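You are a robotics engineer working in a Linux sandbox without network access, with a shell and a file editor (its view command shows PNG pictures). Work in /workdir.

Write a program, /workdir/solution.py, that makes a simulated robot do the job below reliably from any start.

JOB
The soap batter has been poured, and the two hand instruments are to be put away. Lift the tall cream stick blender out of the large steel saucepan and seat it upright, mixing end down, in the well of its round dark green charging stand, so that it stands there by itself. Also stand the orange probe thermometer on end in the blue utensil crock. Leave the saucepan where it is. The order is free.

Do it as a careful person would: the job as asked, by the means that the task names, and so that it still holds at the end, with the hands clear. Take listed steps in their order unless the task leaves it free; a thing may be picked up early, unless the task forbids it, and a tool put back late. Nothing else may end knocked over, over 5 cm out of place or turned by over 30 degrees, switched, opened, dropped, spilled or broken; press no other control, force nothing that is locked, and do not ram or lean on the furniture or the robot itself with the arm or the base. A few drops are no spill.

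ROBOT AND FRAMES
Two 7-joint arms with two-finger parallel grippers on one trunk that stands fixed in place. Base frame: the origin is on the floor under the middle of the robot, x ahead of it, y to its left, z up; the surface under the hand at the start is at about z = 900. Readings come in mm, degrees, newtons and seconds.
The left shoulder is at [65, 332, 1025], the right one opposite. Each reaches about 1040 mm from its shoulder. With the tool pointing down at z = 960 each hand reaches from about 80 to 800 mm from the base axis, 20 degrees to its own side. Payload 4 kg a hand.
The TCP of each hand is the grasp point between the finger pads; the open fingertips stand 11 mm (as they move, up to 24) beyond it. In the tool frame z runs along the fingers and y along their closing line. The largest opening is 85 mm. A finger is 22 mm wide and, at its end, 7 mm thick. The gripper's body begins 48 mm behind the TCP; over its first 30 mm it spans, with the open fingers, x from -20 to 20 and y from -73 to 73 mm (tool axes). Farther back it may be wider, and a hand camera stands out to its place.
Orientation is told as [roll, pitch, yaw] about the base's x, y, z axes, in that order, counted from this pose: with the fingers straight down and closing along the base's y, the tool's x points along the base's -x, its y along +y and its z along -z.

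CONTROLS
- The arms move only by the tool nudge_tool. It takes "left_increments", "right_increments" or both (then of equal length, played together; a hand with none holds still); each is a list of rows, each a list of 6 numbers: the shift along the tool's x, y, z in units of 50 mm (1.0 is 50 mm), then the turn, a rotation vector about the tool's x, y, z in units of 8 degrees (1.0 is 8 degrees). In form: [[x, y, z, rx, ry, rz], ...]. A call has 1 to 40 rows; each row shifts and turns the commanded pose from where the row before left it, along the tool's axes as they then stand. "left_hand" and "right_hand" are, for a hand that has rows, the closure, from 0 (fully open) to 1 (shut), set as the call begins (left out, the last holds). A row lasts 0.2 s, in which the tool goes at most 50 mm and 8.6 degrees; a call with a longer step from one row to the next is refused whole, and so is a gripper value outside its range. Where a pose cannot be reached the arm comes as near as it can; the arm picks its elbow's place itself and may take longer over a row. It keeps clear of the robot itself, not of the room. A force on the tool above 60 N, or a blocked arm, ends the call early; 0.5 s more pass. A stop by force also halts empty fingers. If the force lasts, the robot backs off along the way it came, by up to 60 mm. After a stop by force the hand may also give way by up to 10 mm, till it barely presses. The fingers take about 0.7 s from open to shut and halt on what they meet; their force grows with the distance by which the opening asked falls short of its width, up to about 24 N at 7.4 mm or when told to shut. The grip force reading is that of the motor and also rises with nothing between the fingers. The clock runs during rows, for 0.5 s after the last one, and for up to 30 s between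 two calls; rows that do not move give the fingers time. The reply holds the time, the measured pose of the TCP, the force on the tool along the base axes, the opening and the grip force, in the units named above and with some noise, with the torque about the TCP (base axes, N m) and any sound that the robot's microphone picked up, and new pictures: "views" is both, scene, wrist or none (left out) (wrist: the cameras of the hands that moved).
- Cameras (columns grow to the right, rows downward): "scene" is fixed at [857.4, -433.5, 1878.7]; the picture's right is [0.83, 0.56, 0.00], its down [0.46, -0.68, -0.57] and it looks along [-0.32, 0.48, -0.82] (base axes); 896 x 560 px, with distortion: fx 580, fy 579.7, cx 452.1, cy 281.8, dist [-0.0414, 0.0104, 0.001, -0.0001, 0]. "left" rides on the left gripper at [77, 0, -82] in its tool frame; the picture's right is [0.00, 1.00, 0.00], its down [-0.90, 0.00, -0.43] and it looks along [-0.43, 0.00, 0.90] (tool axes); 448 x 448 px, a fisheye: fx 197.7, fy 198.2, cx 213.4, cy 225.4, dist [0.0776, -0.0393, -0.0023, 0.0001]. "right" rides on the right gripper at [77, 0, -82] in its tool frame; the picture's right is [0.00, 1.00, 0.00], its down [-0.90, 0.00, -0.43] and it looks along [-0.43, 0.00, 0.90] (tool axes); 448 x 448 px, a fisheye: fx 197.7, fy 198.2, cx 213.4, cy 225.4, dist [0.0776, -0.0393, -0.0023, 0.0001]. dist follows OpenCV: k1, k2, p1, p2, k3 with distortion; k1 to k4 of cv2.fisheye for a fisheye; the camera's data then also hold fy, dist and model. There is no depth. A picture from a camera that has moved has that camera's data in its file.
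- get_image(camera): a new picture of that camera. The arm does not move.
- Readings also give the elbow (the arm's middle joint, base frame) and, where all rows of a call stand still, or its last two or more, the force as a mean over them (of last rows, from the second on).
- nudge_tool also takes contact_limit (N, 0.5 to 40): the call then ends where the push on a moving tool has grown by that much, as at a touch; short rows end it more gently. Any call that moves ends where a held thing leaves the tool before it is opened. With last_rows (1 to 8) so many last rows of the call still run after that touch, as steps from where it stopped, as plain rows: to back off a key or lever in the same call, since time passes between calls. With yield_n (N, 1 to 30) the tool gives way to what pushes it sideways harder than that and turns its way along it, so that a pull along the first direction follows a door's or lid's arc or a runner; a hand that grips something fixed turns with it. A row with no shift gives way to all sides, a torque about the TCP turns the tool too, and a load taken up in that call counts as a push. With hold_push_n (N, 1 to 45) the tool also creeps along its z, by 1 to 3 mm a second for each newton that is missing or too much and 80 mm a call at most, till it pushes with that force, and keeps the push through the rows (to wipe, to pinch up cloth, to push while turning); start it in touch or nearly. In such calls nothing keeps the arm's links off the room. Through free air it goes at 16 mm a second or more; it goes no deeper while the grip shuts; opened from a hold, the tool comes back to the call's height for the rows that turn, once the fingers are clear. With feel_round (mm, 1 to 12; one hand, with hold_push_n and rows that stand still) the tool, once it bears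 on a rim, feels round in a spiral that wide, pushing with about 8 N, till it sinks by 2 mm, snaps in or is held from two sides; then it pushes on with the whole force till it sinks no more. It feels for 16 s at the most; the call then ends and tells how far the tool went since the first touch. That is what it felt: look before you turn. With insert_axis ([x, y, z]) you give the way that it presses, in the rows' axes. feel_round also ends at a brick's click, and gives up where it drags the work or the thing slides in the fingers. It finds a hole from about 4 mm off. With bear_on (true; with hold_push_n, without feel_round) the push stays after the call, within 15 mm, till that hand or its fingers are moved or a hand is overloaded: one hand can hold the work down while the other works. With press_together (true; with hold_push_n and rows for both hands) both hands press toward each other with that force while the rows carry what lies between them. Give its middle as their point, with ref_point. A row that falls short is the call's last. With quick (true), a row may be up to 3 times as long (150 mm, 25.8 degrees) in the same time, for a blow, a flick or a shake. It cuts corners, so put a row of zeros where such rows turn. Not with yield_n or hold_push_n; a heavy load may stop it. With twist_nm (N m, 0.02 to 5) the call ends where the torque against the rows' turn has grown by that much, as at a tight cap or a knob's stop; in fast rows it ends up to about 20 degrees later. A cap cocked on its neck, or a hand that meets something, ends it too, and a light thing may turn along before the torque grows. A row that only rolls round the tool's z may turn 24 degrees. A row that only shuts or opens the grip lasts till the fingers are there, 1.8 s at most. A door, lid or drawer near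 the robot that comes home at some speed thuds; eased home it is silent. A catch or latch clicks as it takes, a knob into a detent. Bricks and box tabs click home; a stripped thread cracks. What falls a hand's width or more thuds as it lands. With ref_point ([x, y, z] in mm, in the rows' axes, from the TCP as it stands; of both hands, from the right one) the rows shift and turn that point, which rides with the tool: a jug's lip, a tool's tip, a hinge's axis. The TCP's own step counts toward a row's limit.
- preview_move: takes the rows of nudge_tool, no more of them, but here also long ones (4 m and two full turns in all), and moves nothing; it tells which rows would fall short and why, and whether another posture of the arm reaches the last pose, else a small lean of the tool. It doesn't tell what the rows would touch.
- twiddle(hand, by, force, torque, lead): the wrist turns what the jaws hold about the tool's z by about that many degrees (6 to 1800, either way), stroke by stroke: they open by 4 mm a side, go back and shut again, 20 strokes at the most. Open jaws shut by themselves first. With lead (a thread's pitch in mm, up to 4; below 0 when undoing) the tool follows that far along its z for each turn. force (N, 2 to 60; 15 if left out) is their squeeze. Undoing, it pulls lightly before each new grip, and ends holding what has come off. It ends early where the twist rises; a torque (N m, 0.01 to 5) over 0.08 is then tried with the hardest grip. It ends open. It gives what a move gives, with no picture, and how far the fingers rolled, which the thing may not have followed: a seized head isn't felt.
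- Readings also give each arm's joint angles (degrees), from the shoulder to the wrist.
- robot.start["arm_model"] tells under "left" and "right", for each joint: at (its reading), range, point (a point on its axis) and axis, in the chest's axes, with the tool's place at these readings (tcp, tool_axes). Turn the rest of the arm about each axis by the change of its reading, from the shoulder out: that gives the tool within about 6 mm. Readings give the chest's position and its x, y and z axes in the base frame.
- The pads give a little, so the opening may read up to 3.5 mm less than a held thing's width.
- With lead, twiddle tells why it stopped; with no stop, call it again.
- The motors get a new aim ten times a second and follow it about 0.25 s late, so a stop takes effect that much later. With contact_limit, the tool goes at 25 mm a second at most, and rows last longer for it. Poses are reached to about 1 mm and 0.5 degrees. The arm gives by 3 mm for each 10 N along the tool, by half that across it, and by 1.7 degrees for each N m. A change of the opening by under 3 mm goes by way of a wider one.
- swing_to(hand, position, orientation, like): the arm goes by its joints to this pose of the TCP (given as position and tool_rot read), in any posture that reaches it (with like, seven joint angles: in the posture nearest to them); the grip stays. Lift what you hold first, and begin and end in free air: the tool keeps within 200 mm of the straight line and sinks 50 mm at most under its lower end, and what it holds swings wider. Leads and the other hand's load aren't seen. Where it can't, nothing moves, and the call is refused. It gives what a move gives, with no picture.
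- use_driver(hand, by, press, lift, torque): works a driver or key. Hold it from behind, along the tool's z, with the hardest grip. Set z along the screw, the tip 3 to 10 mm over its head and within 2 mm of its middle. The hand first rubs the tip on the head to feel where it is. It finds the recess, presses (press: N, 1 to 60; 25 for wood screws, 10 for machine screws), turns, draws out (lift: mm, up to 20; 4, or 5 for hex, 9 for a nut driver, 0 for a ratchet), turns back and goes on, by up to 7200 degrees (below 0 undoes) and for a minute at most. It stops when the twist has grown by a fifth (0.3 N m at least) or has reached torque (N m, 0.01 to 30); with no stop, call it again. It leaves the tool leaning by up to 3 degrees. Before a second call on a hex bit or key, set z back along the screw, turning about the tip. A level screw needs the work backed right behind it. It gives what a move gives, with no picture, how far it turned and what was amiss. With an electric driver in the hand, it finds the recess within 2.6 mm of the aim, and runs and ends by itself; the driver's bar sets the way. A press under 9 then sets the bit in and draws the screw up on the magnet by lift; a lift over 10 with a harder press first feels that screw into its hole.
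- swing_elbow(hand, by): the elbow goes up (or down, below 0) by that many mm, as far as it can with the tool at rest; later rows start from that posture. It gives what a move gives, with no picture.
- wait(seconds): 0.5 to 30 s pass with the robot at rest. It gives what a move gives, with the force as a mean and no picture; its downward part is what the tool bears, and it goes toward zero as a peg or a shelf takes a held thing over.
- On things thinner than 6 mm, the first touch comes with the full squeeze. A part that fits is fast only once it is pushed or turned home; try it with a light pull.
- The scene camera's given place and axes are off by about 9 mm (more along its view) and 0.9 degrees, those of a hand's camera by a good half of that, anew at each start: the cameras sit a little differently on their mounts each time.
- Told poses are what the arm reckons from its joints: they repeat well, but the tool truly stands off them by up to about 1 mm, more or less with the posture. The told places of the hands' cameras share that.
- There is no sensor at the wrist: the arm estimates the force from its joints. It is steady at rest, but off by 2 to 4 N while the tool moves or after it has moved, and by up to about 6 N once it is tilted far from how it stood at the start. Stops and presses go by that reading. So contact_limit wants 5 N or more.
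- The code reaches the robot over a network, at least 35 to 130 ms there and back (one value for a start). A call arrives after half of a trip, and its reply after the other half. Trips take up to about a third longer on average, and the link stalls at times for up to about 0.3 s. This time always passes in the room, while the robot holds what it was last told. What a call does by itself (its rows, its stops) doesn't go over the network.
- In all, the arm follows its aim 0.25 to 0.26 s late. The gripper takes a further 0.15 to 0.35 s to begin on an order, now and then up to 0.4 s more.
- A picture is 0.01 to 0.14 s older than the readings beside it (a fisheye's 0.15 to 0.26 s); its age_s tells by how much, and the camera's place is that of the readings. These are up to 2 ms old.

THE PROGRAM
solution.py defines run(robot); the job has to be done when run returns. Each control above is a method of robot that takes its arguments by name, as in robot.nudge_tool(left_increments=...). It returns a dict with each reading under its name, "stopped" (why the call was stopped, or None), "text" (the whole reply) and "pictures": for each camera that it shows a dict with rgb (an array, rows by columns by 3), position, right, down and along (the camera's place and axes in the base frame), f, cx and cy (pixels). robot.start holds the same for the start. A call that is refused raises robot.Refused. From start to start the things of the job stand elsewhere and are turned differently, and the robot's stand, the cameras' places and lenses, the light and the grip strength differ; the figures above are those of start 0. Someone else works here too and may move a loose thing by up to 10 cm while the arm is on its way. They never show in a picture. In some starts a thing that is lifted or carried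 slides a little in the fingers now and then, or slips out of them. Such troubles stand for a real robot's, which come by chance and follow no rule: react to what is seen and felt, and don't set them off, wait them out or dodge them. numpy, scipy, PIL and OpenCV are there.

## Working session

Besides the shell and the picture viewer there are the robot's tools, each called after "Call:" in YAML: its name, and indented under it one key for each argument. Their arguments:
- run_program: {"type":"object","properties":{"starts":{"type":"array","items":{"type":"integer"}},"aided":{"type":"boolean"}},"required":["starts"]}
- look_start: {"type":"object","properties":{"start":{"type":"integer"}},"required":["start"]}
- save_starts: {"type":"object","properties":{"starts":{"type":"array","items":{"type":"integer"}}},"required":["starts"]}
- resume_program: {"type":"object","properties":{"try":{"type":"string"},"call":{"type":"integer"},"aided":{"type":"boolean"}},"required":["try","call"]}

Start 0 reads:
time: 0.0
left_position: [299.1, 227.9, 1251.0]
left_tool_rot: [-0.1, 0.0, -0.1]
left_contact_force: [0.0, 0.0, 0.0]
left_ft_torque: [0.0, 0.0, 0.0]
left_opening: 85.2
left_gripper_force: 0.0
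left_joint angles: [64.4, -6.7, 34.5, 73.6, 4.0, 111.9, 151.5]
left_elbow: [46.0, 374.2, 1443.1]
right_position: [357.5, -115.9, 1250.7]
right_tool_rot: [0.0, 0.0, 0.2]
right_contact_force: [0.0, 0.0, 0.0]
right_ft_torque: [0.0, 0.0, 0.0]
right_opening: 85.2
right_gripper_force: 0.0
right_joint angles: [32.9, 10.7, -3.7, 56.5, 0.7, 112.9, 144.0]
right_elbow: [128.1, -292.1, 1438.0]
chest position: [0.2, -0.0, 1024.8]
chest axes: [[1.0, -0.0002, 0.0], [0.0002, 1.0, 0.0], [0.0, 0.0, 1.0]]
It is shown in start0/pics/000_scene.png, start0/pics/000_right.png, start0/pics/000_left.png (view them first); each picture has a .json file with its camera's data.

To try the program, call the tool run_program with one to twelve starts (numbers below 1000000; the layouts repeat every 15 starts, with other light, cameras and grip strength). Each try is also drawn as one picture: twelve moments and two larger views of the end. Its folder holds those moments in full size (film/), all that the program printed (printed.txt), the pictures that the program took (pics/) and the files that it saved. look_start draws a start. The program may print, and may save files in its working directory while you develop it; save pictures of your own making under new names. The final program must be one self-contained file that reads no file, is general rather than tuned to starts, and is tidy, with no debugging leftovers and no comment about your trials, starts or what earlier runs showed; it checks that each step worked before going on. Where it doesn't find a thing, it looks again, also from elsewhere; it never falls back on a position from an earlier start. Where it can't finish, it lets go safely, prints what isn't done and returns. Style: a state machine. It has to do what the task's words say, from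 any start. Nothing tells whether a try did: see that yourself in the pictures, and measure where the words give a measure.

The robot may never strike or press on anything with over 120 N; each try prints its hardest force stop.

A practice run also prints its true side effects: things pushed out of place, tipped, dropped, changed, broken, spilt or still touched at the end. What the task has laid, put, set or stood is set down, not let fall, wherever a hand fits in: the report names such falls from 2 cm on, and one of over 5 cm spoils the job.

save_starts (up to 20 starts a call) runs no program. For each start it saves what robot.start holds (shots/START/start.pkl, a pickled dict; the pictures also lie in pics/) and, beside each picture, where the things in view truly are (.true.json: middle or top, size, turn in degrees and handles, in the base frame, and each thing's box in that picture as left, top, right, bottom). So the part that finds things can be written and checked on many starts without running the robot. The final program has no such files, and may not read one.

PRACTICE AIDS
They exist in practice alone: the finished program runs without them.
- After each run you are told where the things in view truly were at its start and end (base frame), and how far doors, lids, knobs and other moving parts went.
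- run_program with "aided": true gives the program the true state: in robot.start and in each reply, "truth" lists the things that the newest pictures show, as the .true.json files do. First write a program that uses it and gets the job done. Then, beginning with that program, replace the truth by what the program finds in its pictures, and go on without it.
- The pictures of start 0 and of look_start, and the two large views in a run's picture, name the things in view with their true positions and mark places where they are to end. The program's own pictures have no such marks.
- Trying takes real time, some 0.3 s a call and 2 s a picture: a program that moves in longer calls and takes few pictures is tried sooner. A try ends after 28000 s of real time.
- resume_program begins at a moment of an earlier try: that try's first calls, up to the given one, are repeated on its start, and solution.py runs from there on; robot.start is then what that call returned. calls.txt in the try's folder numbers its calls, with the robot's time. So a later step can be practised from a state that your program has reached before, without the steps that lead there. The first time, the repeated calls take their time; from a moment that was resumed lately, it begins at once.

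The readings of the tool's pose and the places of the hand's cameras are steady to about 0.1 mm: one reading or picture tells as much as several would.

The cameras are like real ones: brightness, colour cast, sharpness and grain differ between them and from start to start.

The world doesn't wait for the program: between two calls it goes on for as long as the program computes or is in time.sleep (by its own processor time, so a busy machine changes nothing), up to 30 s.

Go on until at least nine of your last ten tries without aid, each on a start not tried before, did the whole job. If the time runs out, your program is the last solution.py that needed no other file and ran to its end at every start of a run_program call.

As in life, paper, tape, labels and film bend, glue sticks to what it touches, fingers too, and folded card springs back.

```bash
cd /workdir; ls -laR . | head -50; cat start0/pics/*.json; nproc; python3 -c "import cv2, scipy, numpy; print(cv2.__version__, scipy.__version__, numpy.__version__)"
```

```text
.:
total 16
drwxr-xr-x  4 agent agent 4096 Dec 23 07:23 .
drwxr-xr-x 22 root  root  4096 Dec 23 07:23 ..
drwxr-xr-x  2 agent agent 4096 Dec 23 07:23 pics
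drwxr-xr-x  3 agent agent 4096 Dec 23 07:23 start0

./pics:
total 8
drwxr-xr-x 2 agent agent 4096 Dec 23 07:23 .
drwxr-xr-x 4 agent agent 4096 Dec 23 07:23 ..

./start0:
total 12
drwxr-xr-x 3 agent agent 4096 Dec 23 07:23 .
drwxr-xr-x 4 agent agent 4096 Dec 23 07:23 ..
drwxr-xr-x 2 agent agent 4096 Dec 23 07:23 pics

./start0/pics:
total 1244
drwxr-xr-x 2 agent agent   4096 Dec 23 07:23 .
drwxr-xr-x 3 agent agent   4096 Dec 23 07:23 ..
-rw-r--r-- 1 agent agent    269 Jan  1  1970 000_left.json
-rw-r--r-- 1 agent agent 274530 Jan  1  1970 000_left.png
-rw-r--r-- 1 agent agent    272 Jan  1  1970 000_right.json
-rw-r--r-- 1 agent agent 303483 Jan  1  1970 000_right.png
-rw-r--r-- 1 agent agent    273 Jan  1  1970 000_scene.json
-rw-r--r-- 1 agent agent 666781 Jan  1  1970 000_scene.png
{"position": [221.8, 228.2, 1332.7], "right": [0.002, 1.0, -0.0022], "down": [0.9037, -0.0009, 0.428], "along": [0.428, -0.0028, -0.9037], "f": 197.7, "cx": 213.4, "cy": 225.4, "fy": 198.2, "dist": [0.0776, -0.0393, -0.0023, 0.0001], "model": "fisheye", "age_s": 0.197}{"position": [280.6, -116.3, 1332.2], "right": [-0.0038, 1.0, -0.0006], "down": [0.9039, 0.0037, 0.4278], "along": [0.4278, 0.0011, -0.9039], "f": 197.7, "cx": 213.4, "cy": 225.4, "fy": 198.2, "dist": [0.0776, -0.0393, -0.0023, 0.0001], "model": "fisheye", "age_s": 0.183}{"position": [857.4, -433.5, 1878.7], "right": [0.8271, 0.562, 0.0], "down": [0.4601, -0.6771, -0.5744], "along": [-0.3228, 0.4751, -0.8186], "f": 580.0, "cx": 452.1, "cy": 281.8, "fy": 579.7, "dist": [-0.0414, 0.0104, 0.001, -0.0001, 0], "model": "radial", "age_s": 0.044}2
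4.12.0 1.16.1 2.3.5
```

View /workdir/start0/pics/000_scene.png

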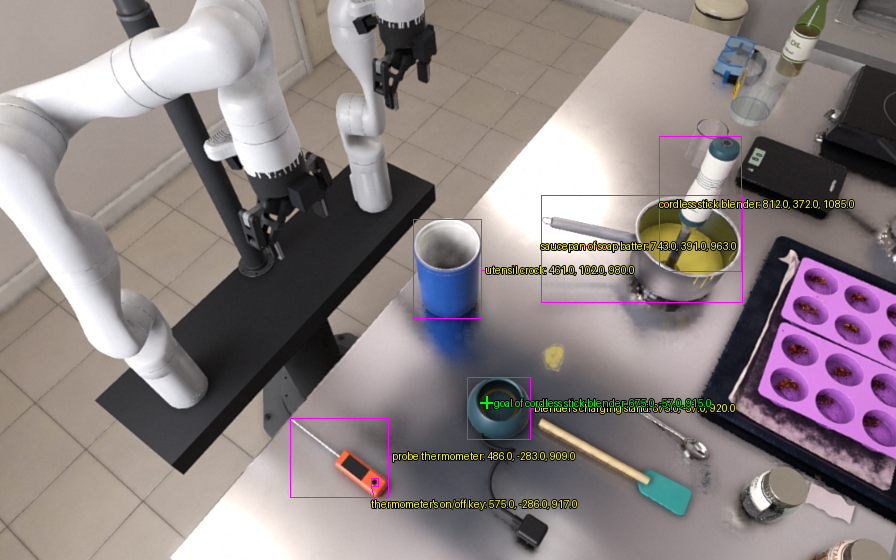

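View /workdir/start0/pics/000_right.png

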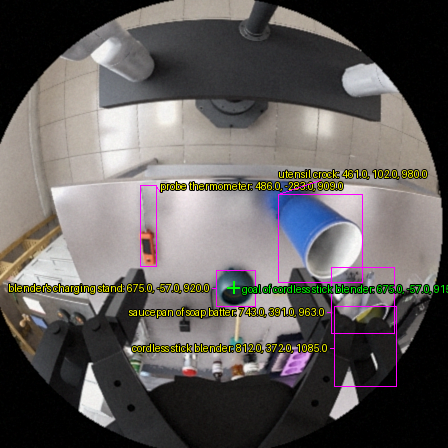

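View /workdir/start0/pics/000_left.png

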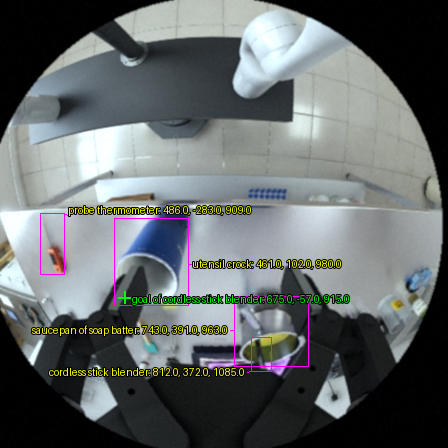

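Call:
save_starts:
  starts: [0,1,2,3,4,5,6,7,8,9,10,11,12,13,14]

```text
shots/0: start.pkl, pics/000_scene.true.json, pics/000_right.true.json, pics/000_left.true.json
shots/1: start.pkl, pics/000_scene.true.json, pics/000_right.true.json, pics/000_left.true.json
shots/2: start.pkl, pics/000_scene.true.json, pics/000_right.true.json, pics/000_left.true.json
shots/3: start.pkl, pics/000_scene.true.json, pics/000_right.true.json, pics/000_left.true.json
shots/4: start.pkl, pics/000_scene.true.json, pics/000_right.true.json, pics/000_left.true.json
shots/5: start.pkl, pics/000_scene.true.json, pics/000_right.true.json, pics/000_left.true.json
shots/6: start.pkl, pics/000_scene.true.json, pics/000_right.true.json, pics/000_left.true.json
shots/7: start.pkl, pics/000_scene.true.json, pics/000_right.true.json, pics/000_left.true.json
shots/8: start.pkl, pics/000_scene.true.json, pics/000_right.true.json, pics/000_left.true.json
shots/9: start.pkl, pics/000_scene.true.json, pics/000_right.true.json, pics/000_left.true.json
shots/10: start.pkl, pics/000_scene.true.json, pics/000_right.true.json, pics/000_left.true.json
shots/11: start.pkl, pics/000_scene.true.json, pics/000_right.true.json, pics/000_left.true.json
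shots/12: start.pkl, pics/000_scene.true.json, pics/000_right.true.json, pics/000_left.true.json
shots/13: start.pkl, pics/000_scene.true.json, pics/000_right.true.json, pics/000_left.true.json
shots/14: start.pkl, pics/000_scene.true.json, pics/000_right.true.json, pics/000_left.true.json
```

```bash
cd /workdir; ls shots/0 shots/0/pics; cat shots/0/pics/000_scene.true.json; echo; python3 -c "
import pickle
s=pickle.load(open('shots/0/start.pkl','rb'))
for k,v in s.items():
    if k=='pictures':
        for c,p in v.items(): print(c,{a:(b if a!='rgb' else b.shape) for a,b in p.items()})
    else: print(k,repr(v))
"
```

```text
shots/0:
pics
start.pkl

shots/0/pics:
000_left.json
000_left.png
000_left.true.json
000_right.json
000_right.png
000_right.true.json
000_scene.json
000_scene.png
000_scene.true.json
{"time_s": 0.0, "things": [{"name": "cordless stick blender", "centre": [812.0, 372.0, 1085.0], "size": [64.0, 64.0, 361.0], "yaw": -7.0, "tilt": 0, "foot_top_z": [905.0, 1266.0], "box": [659, 136, 741, 271]}, {"name": "blender's charging stand", "centre": [675.0, -57.0, 920.0], "size": [112.0, 112.0, 40.0], "yaw": -90.0, "tilt": 0, "foot_top_z": [900.0, 940.0], "box": [467, 377, 530, 439]}, {"name": "probe thermometer", "centre": [486.0, -283.0, 909.0], "size": [213.0, 32.0, 18.0], "yaw": -2.0, "tilt": 0, "foot_top_z": [900.0, 918.0], "box": [290, 418, 388, 497]}, {"name": "utensil crock", "centre": [461.0, 102.0, 980.0], "size": [125.0, 122.0, 160.0], "yaw": 175.0, "tilt": 0, "foot_top_z": [900.0, 1060.0], "box": [413, 219, 481, 318]}, {"name": "saucepan of soap batter", "centre": [743.0, 391.0, 963.0], "size": [344.0, 266.0, 126.0], "yaw": -7.0, "tilt": 0, "foot_top_z": [900.0, 1026.0], "box": [541, 195, 742, 302]}, {"name": "thermometer's on/off key", "centre":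 [575.0, -286.0, 917.0], "handles": [[575.0, -286.0, 919.0]], "moves": "slides", "axis": [0.0, 0.0, -1.0], "now": -0.0, "shut_open": [0.0, 2.0], "box": [371, 478, 378, 486]}]}
stopped None
text 'time: 0.0\nleft_position: [299.1, 227.9, 1251.0]\nleft_tool_rot: [-0.1, 0.0, -0.1]\nleft_contact_force: [0.0, 0.0, 0.0]\nleft_ft_torque: [0.0, 0.0, 0.0]\nleft_opening: 85.2\nleft_gripper_force: 0.0\nleft_joint angles: [64.4, -6.7, 34.5, 73.6, 4.0, 111.9, 151.5]\nleft_elbow: [46.0, 374.2, 1443.1]\nright_position: [357.5, -115.9, 1250.7]\nright_tool_rot: [0.0, 0.0, 0.2]\nright_contact_force: [0.0, 0.0, 0.0]\nright_ft_torque: [0.0, 0.0, 0.0]\nright_opening: 85.2\nright_gripper_force: 0.0\nright_joint angles: [32.9, 10.7, -3.7, 56.5, 0.7, 112.9, 144.0]\nright_elbow: [128.1, -292.1, 1438.0]\nchest position: [0.2, -0.0, 1024.8]\nchest axes: [[1.0, -0.0002, 0.0], [0.0002, 1.0, 0.0], [0.0, 0.0, 1.0]]'
time 0.0
left_position [299.1, 227.9, 1251.0]
left_tool_rot [-0.1, 0.0, -0.1]
left_contact_force [0.0, 0.0, 0.0]
left_ft_torque [0.0, 0.0, 0.0]
left_opening 85.2
left_gripper_force 0.0
left_joint angles [64.4, -6.7, 34.5, 73.6, 4.0, 111.9, 151.5]
left_elbow [46.0, 374.2, 1443.1]
right_position [357.5, -115.9, 1250.7]
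right_tool_rot [0.0, 0.0, 0.2]
right_contact_force [0.0, 0.0, 0.0]
right_ft_torque [0.0, 0.0, 0.0]
right_opening 85.2
right_gripper_force 0.0
right_joint angles [32.9, 10.7, -3.7, 56.5, 0.7, 112.9, 144.0]
right_elbow [128.1, -292.1, 1438.0]
chest position [0.2, -0.0, 1024.8]
chest axes [[1.0, -0.0002, 0.0], [0.0002, 1.0, 0.0], [0.0, 0.0, 1.0]]
scene {'position': array([ 857.4, -433.5, 1878.7]), 'right': array([0.8271, 0.562 , 0.    ]), 'down': array([ 0.4601, -0.6771, -0.5744]), 'along': array([-0.3228,  0.4751, -0.8186]), 'f': 580.0, 'cx': 452.1, 'cy': 281.8, 'fy': 579.7, 'dist': array([-0.0414,  0.0104,  0.001 , -0.0001,  0.    ]), 'model': 'radial', 'age_s': 0.044, 'rgb': (560, 896, 3)}
right {'position': array([ 280.6, -116.3, 1332.2]), 'right': array([-3.8e-03,  1.0e+00, -6.0e-04]), 'down': array([0.9039, 0.0037, 0.4278]), 'along': array([ 0.4278,  0.0011, -0.9039]), 'f': 197.7, 'cx': 213.4, 'cy': 225.4, 'fy': 198.2, 'dist': array([ 0.0776, -0.0393, -0.0023,  0.0001]), 'model': 'fisheye', 'age_s': 0.183, 'rgb': (448, 448, 3)}
left {'position': array([ 221.8,  228.2, 1332.7]), 'right': array([ 0.002 ,  1.    , -0.0022]), 'down': array([ 9.037e-01, -9.000e-04,  4.280e-01]), 'along': array([ 0.428 , -0.0028, -0.9037]), 'f': 197.7, 'cx': 213.4, 'cy': 225.4, 'fy': 198.2, 'dist': array([ 0.0776, -0.0393, -0.0023,  0.0001]), 'model': 'fisheye', 'age_s': 0.197, 'rgb': (448, 448, 3)}
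arm_model {'left': {'at': [64.35, -6.68, 34.47, 73.59, 3.98, 111.86, 151.52], 'range': [[-175.0, 175.0], [-126.0, 126.0], [-175.0, 175.0], [2.0, 145.0], [-175.0, 175.0], [-117.0, 117.0], [-175.0, 175.0]], 'point': [[60.0, 330.0, -128.4], [64.8, 332.3, 0.0], [60.0, 357.1, 209.0], [46.2, 373.7, 418.3], [213.0, 275.7, 496.4], [299.3, 228.6, 535.8], [299.1, 228.2, 368.4]], 'axis': [[0.0, 0.0, -1.0], [0.9015, 0.4328, 0.0], [-0.0503, 0.1048, 0.9932], [0.4998, 0.8636, -0.0658], [0.8153, -0.4434, 0.3725], [0.4783, 0.8782, -0.0014], [-0.0005, -0.0014, -1.0]], 'slides': [False, False, False, False, False, False, False], 'tcp': [299.0, 228.0, 226.3], 'tool_axes': [[-1.0, 0.0016, 0.0005], [0.0016, 1.0, -0.0014], [-0.0005, -0.0014, -1.0]]}, 'right': {'at': [32.9, 10.69, -3.66, 56.49, 0.7, 112.87, 144.01], 'range': [[-175.0, 175.0], [-126.0, 126.0], [-175.0, 175.0], [2.0, 145.0], [-175.0, 175.0], [-117.0, 117.0], [-175.0, 175.0]], 'point': [[60.0, -330.0, -128.4], [62.9, -334.5, 0.0], [99.1, -318.7, 206.7], [128.1, -292.3, 413.5], [279.3, -173.7, 494.5], [358.0, -115.9, 535.6], [357.7, -115.8, 368.2]], 'axis': [[0.0, 0.0, 1.0], [-0.5432, 0.8396, 0.0], [-0.1557, -0.1008, -0.9827], [-0.5947, 0.8038, 0.0118], [-0.7436, -0.5445, -0.3881], [-0.5909, 0.8067, 0.0005], [0.0008, -0.0001, 1.0]], 'slides': [False, False, False, False, False, False, False], 'tcp': [357.6, -115.8, 226.1], 'tool_axes': [[-1.0, -0.004, 0.0008], [-0.004, 1.0, 0.0001], [-0.0008, 0.0001, -1.0]]}}
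```

```bash
cd /workdir; python3 -c "
import json,pickle
for s in range(15):
    d=json.load(open(f'shots/{s}/pics/000_scene.true.json'))
    st=pickle.load(open(f'shots/{s}/start.pkl','rb'))
    print(s, st['left_position'],st['right_position'],st['chest position'], st['pictures']['scene']['position'],st['pictures']['scene']['along'],st['pictures']['scene']['f'])
    for t in d['things']:
        print('    ',t['name'][:24].ljust(24),t['centre'],t.get('size'),t.get('yaw'),t.get('tilt'),t.get('foot_top_z'))
"
python3 -c "
from PIL import Image
for k in range(4):
    im=Image.new('RGB',(1792,1120))
    for i in range(4):
        s=k*4+i
        if s<15: im.paste(Image.open(f'/workdir/shots/{s}/pics/000_scene.png'),((i%2)*896,(i//2)*560))
    im.save(f'/workdir/pics/m{k}.png')
"
```

```text
0 [299.1, 227.9, 1251.0] [357.5, -115.9, 1250.7] [0.2, -0.0, 1024.8] [ 857.4 -433.5 1878.7] [-0.3228  0.4751 -0.8186] 580.0
     cordless stick blender   [812.0, 372.0, 1085.0] [64.0, 64.0, 361.0] -7.0 0 [905.0, 1266.0]
     blender's charging stand [675.0, -57.0, 920.0] [112.0, 112.0, 40.0] -90.0 0 [900.0, 940.0]
     probe thermometer        [486.0, -283.0, 909.0] [213.0, 32.0, 18.0] -2.0 0 [900.0, 918.0]
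     utensil crock            [461.0, 102.0, 980.0] [125.0, 122.0, 160.0] 175.0 0 [900.0, 1060.0]
     saucepan of soap batter  [743.0, 391.0, 963.0] [344.0, 266.0, 126.0] -7.0 0 [900.0, 1026.0]
     thermometer's on/off key [575.0, -286.0, 917.0] None None None None
1 [305.7, 579.0, 1250.8] [362.8, -99.7, 1250.7] [0.0, 0.1, 1024.8] [ 435.5 -669.7 1784.7] [ 0.2324  0.6805 -0.6949] 528.6
     cordless stick blender   [800.0, 285.0, 1085.0] [64.0, 64.0, 361.0] -51.0 0 [905.0, 1266.0]
     blender's charging stand [775.0, -107.0, 920.0] [112.0, 112.0, 40.0] -90.0 0 [900.0, 940.0]
     probe thermometer        [633.0, -284.0, 909.0] [213.0, 32.0, 18.0] -40.0 0 [900.0, 918.0]
     utensil crock            [549.0, -7.0, 980.0] [125.0, 122.0, 160.0] -127.0 0 [900.0, 1060.0]
     saucepan of soap batter  [764.0, 346.0, 963.0] [344.0, 266.0, 126.0] -51.0 0 [900.0, 1026.0]
2 [307.5, 577.4, 1274.4] [355.4, -123.4, 1250.8] [-0.1, -0.0, 1024.7] [ 888.5 -716.8 1816.7] [-0.3862  0.591  -0.7083] 485.8
     cordless stick blender   [728.0, 321.0, 1085.0] [64.0, 64.0, 361.0] 21.0 0 [905.0, 1266.0]
     blender's charging stand [675.0, -157.0, 920.0] [112.0, 112.0, 40.0] -90.0 0 [900.0, 940.0]
     probe thermometer        [471.0, -434.0, 909.0] [213.0, 32.0, 18.0] 108.0 0 [900.0, 918.0]
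     utensil crock            [694.0, -7.0, 980.0] [125.0, 122.0, 160.0] -172.0 0 [900.0, 1060.0]
     saucepan of soap batter  [658.0, 305.0, 963.0] [344.0, 266.0, 126.0] 21.0 0 [900.0, 1026.0]
     thermometer's on/off key [444.0, -349.0, 917.0] None None None None
3 [287.0, 596.4, 1251.0] [360.8, -108.2, 1251.1] [0.2, -0.1, 1024.8] [ 893.  -569.5 1676.8] [-0.4532  0.6317 -0.629 ] 558.4
     cordless stick blender   [693.0, 325.0, 1085.0] [64.0, 64.0, 361.0] -74.0 0 [905.0, 1266.0]
     blender's charging stand [675.0, -107.0, 920.0] [112.0, 112.0, 40.0] -90.0 0 [900.0, 940.0]
     probe thermometer        [423.0, -175.0, 909.0] [213.0, 32.0, 18.0] -65.0 0 [900.0, 918.0]
     utensil crock            [640.0, 39.0, 980.0] [125.0, 122.0, 160.0] -73.0 0 [900.0, 1060.0]
     saucepan of soap batter  [684.0, 396.0, 963.0] [344.0, 266.0, 126.0] -74.0 0 [900.0, 1026.0]
     thermometer's on/off key [461.0, -255.0, 917.0] None None None None
4 [301.7, 225.3, 1274.3] [371.5, -58.4, 1251.3] [0.1, -0.1, 1024.7] [ 384.5 -389.5 1705.3] [ 0.2163  0.6919 -0.6889] 546.4
     cordless stick blender   [773.0, 337.0, 1085.0] [64.0, 64.0, 361.0] -76.0 0 [905.0, 1266.0]
     blender's charging stand [675.0, -57.0, 920.0] [112.0, 112.0, 40.0] -90.0 0 [900.0, 940.0]
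     probe thermometer        [470.0, 125.0, 909.0] [213.0, 32.0, 18.0] -40.0 0 [900.0, 918.0]
     utensil crock            [743.0, 103.0, 980.0] [125.0, 122.0, 160.0] 151.0 0 [900.0, 1060.0]
     saucepan of soap batter  [766.0, 408.0, 963.0] [344.0, 266.0, 126.0] -76.0 0 [900.0, 1026.0]
     thermometer's on/off key [538.0, 68.0, 917.0] None None None None
5 [329.1, 183.6, 1250.7] [358.5, -115.7, 1250.6] [-0.1, 0.0, 1024.9] [ 602.6 -790.2 1660.6] [ 0.0041  0.7741 -0.6331] 481.4
     cordless stick blender   [825.0, 265.0, 1085.0] [64.0, 64.0, 361.0] -90.0 0 [905.0, 1266.0]
     blender's charging stand [675.0, -107.0, 920.0] [112.0, 112.0, 40.0] -90.0 0 [900.0, 940.0]
     probe thermometer        [713.0, -316.0, 909.0] [213.0, 32.0, 18.0] -112.0 0 [900.0, 918.0]
     utensil crock            [513.0, 208.0, 980.0] [125.0, 122.0, 160.0] -107.0 0 [900.0, 1060.0]
     saucepan of soap batter  [835.0, 335.0, 963.0] [344.0, 266.0, 126.0] -90.0 0 [900.0, 1026.0]
6 [277.0, 604.8, 1250.8] [356.0, -121.6, 1251.0] [-0.1, -0.2, 1025.0] [ 937.3 -540.6 1664.6] [-0.4942  0.6189 -0.6105] 582.8
     cordless stick blender   [707.0, 360.0, 1085.0] [64.0, 64.0, 361.0] -19.0 0 [905.0, 1266.0]
     blender's charging stand [625.0, -107.0, 920.0] [112.0, 112.0, 40.0] -90.0 0 [900.0, 940.0]
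     probe thermometer        [483.0, -160.0, 909.0] [213.0, 32.0, 18.0] -85.0 0 [900.0, 918.0]
     utensil crock            [633.0, 72.0, 980.0] [125.0, 122.0, 160.0] 22.0 0 [900.0, 1060.0]
     saucepan of soap batter  [644.0, 393.0, 963.0] [344.0, 266.0, 126.0] -19.0 0 [900.0, 1026.0]
     thermometer's on/off key [491.0, -248.0, 917.0] None None None None
7 [350.8, 135.5, 1250.9] [361.3, -103.1, 1251.0] [-0.0, 0.0, 1024.8] [ 905.3 -699.7 1594.7] [-0.3433  0.7448 -0.5721] 535.0
     cordless stick blender   [825.0, 215.0, 1085.0] [64.0, 64.0, 361.0] -90.0 0 [905.0, 1266.0]
     blender's charging stand [675.0, -157.0, 920.0] [112.0, 112.0, 40.0] -90.0 0 [900.0, 940.0]
     probe thermometer        [544.0, -264.0, 909.0] [213.0, 32.0, 18.0] 93.0 0 [900.0, 918.0]
     utensil crock            [506.0, 101.0, 980.0] [125.0, 122.0, 160.0] 166.0 0 [900.0, 1060.0]
     saucepan of soap batter  [835.0, 286.0, 963.0] [344.0, 266.0, 126.0] -90.0 0 [900.0, 1026.0]
     thermometer's on/off key [539.0, -175.0, 917.0] None None None None
8 [337.0, 166.2, 1250.7] [350.9, -135.4, 1251.3] [-0.1, -0.3, 1024.9] [ 924.7 -958.8 1916.5] [-0.2779  0.7106 -0.6464] 719.3
     cordless stick blender   [848.0, 286.0, 1085.0] [64.0, 64.0, 361.0] 17.0 0 [905.0, 1266.0]
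     blender's charging stand [725.0, -157.0, 920.0] [112.0, 112.0, 40.0] -90.0 0 [900.0, 940.0]
     probe thermometer        [463.0, -299.0, 909.0] [213.0, 32.0, 18.0] 81.0 0 [900.0, 918.0]
     utensil crock            [552.0, -79.0, 980.0] [125.0, 122.0, 160.0] 19.0 0 [900.0, 1060.0]
     saucepan of soap batter  [777.0, 275.0, 963.0] [344.0, 266.0, 126.0] 17.0 0 [900.0, 1026.0]
     thermometer's on/off key [477.0, -211.0, 917.0] None None None None
9 [323.0, 193.0, 1250.7] [361.2, -104.7, 1250.9] [-0.1, -0.1, 1024.9] [ 234.2  794.7 1653.3] [ 0.3527 -0.718  -0.6001] 707.5
     cordless stick blender   [798.0, 253.0, 1085.0] [64.0, 64.0, 361.0] -90.0 0 [905.0, 1266.0]
     blender's charging stand [725.0, -107.0, 920.0] [112.0, 112.0, 40.0] -90.0 0 [900.0, 940.0]
     probe thermometer        [679.0, -360.0, 909.0] [213.0, 32.0, 18.0] 160.0 0 [900.0, 918.0]
     utensil crock            [515.0, 279.0, 980.0] [125.0, 122.0, 160.0] -1.0 0 [900.0, 1060.0]
     saucepan of soap batter  [809.0, 324.0, 963.0] [344.0, 266.0, 126.0] -90.0 0 [900.0, 1026.0]
10 [308.0, 216.5, 1277.5] [370.8, -63.1, 1251.0] [0.0, 0.0, 1024.8] [1097.5 -367.4 1598.5] [-0.5976  0.5412 -0.5916] 594.0
     cordless stick blender   [762.0, 359.0, 1085.0] [64.0, 64.0, 361.0] -30.0 0 [905.0, 1266.0]
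     blender's charging stand [675.0, -57.0, 920.0] [112.0, 112.0, 40.0] -90.0 0 [900.0, 940.0]
     probe thermometer        [476.0, -72.0, 909.0] [213.0, 32.0, 18.0] 136.0 0 [900.0, 918.0]
     utensil crock            [574.0, 109.0, 980.0] [125.0, 122.0, 160.0] 20.0 0 [900.0, 1060.0]
     saucepan of soap batter  [706.0, 403.0, 963.0] [344.0, 266.0, 126.0] -30.0 0 [900.0, 1026.0]
     thermometer's on/off key [412.0, -10.0, 917.0] None None None None
11 [308.6, 215.3, 1251.1] [361.1, -105.4, 1251.0] [-0.0, -0.1, 1024.8] [ 691.6  724.8 1872.8] [-0.1391 -0.575  -0.8063] 554.4
     cordless stick blender   [753.0, 386.0, 1085.0] [64.0, 64.0, 361.0] 3.0 0 [905.0, 1266.0]
     blender's charging stand [675.0, -107.0, 920.0] [112.0, 112.0, 40.0] -90.0 0 [900.0, 940.0]
     probe thermometer        [493.0, -219.0, 909.0] [213.0, 32.0, 18.0] -129.0 0 [900.0, 918.0]
     utensil crock            [753.0, 41.0, 980.0] [125.0, 122.0, 160.0] -92.0 0 [900.0, 1060.0]
     saucepan of soap batter  [682.0, 393.0, 963.0] [344.0, 266.0, 126.0] 3.0 0 [900.0, 1026.0]
12 [332.2, 550.0, 1250.9] [337.2, -167.8, 1251.8] [-0.1, 0.1, 1024.7] [  541.  -1030.8  1776.1] [ 0.0119  0.8337 -0.552 ] 719.3
     cordless stick blender   [840.0, 206.0, 1085.0] [64.0, 64.0, 361.0] 23.0 0 [905.0, 1266.0]
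     blender's charging stand [725.0, -257.0, 920.0] [112.0, 112.0, 40.0] -90.0 0 [900.0, 940.0]
     probe thermometer        [524.0, -253.0, 909.0] [213.0, 32.0, 18.0] -175.0 0 [900.0, 918.0]
     utensil crock            [478.0, -142.0, 980.0] [125.0, 122.0, 160.0] -169.0 0 [900.0, 1060.0]
     saucepan of soap batter  [771.0, 187.0, 963.0] [344.0, 266.0, 126.0] 23.0 0 [900.0, 1026.0]
     thermometer's on/off key [436.0, -261.0, 917.0] None None None None
13 [319.9, 564.0, 1251.1] [340.6, -159.8, 1251.0] [0.0, 0.1, 1024.9] [ 301.7 -617.2 1865.6] [ 0.3632  0.5577 -0.7463] 523.9
     cordless stick blender   [832.0, 241.0, 1085.0] [64.0, 64.0, 361.0] -38.0 0 [905.0, 1266.0]
     blender's charging stand [725.0, -157.0, 920.0] [112.0, 112.0, 40.0] -90.0 0 [900.0, 940.0]
     probe thermometer        [684.0, -347.0, 909.0] [213.0, 32.0, 18.0] -116.0 0 [900.0, 918.0]
     utensil crock            [474.0, -4.0, 980.0] [125.0, 122.0, 160.0] -85.0 0 [900.0, 1060.0]
     saucepan of soap batter  [783.0, 293.0, 963.0] [344.0, 266.0, 126.0] -38.0 0 [900.0, 1026.0]
14 [334.5, 171.1, 1251.1] [359.4, -111.6, 1251.4] [-0.1, -0.0, 1024.7] [1101.9 -582.  1707.2] [-0.5581  0.5501 -0.6213] 597.2
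     cordless stick blender   [825.0, 265.0, 1085.0] [64.0, 64.0, 361.0] -90.0 0 [905.0, 1266.0]
     blender's charging stand [675.0, -107.0, 920.0] [112.0, 112.0, 40.0] -90.0 0 [900.0, 940.0]
     probe thermometer        [477.0, -344.0, 909.0] [213.0, 32.0, 18.0] 149.0 0 [900.0, 918.0]
     utensil crock            [605.0, 248.0, 980.0] [125.0, 122.0, 160.0] 112.0 0 [900.0, 1060.0]
     saucepan of soap batter  [835.0, 335.0, 963.0] [344.0, 266.0, 126.0] -90.0 0 [900.0, 1026.0]
     thermometer's on/off key [401.0, -299.0, 917.0] None None None None
```

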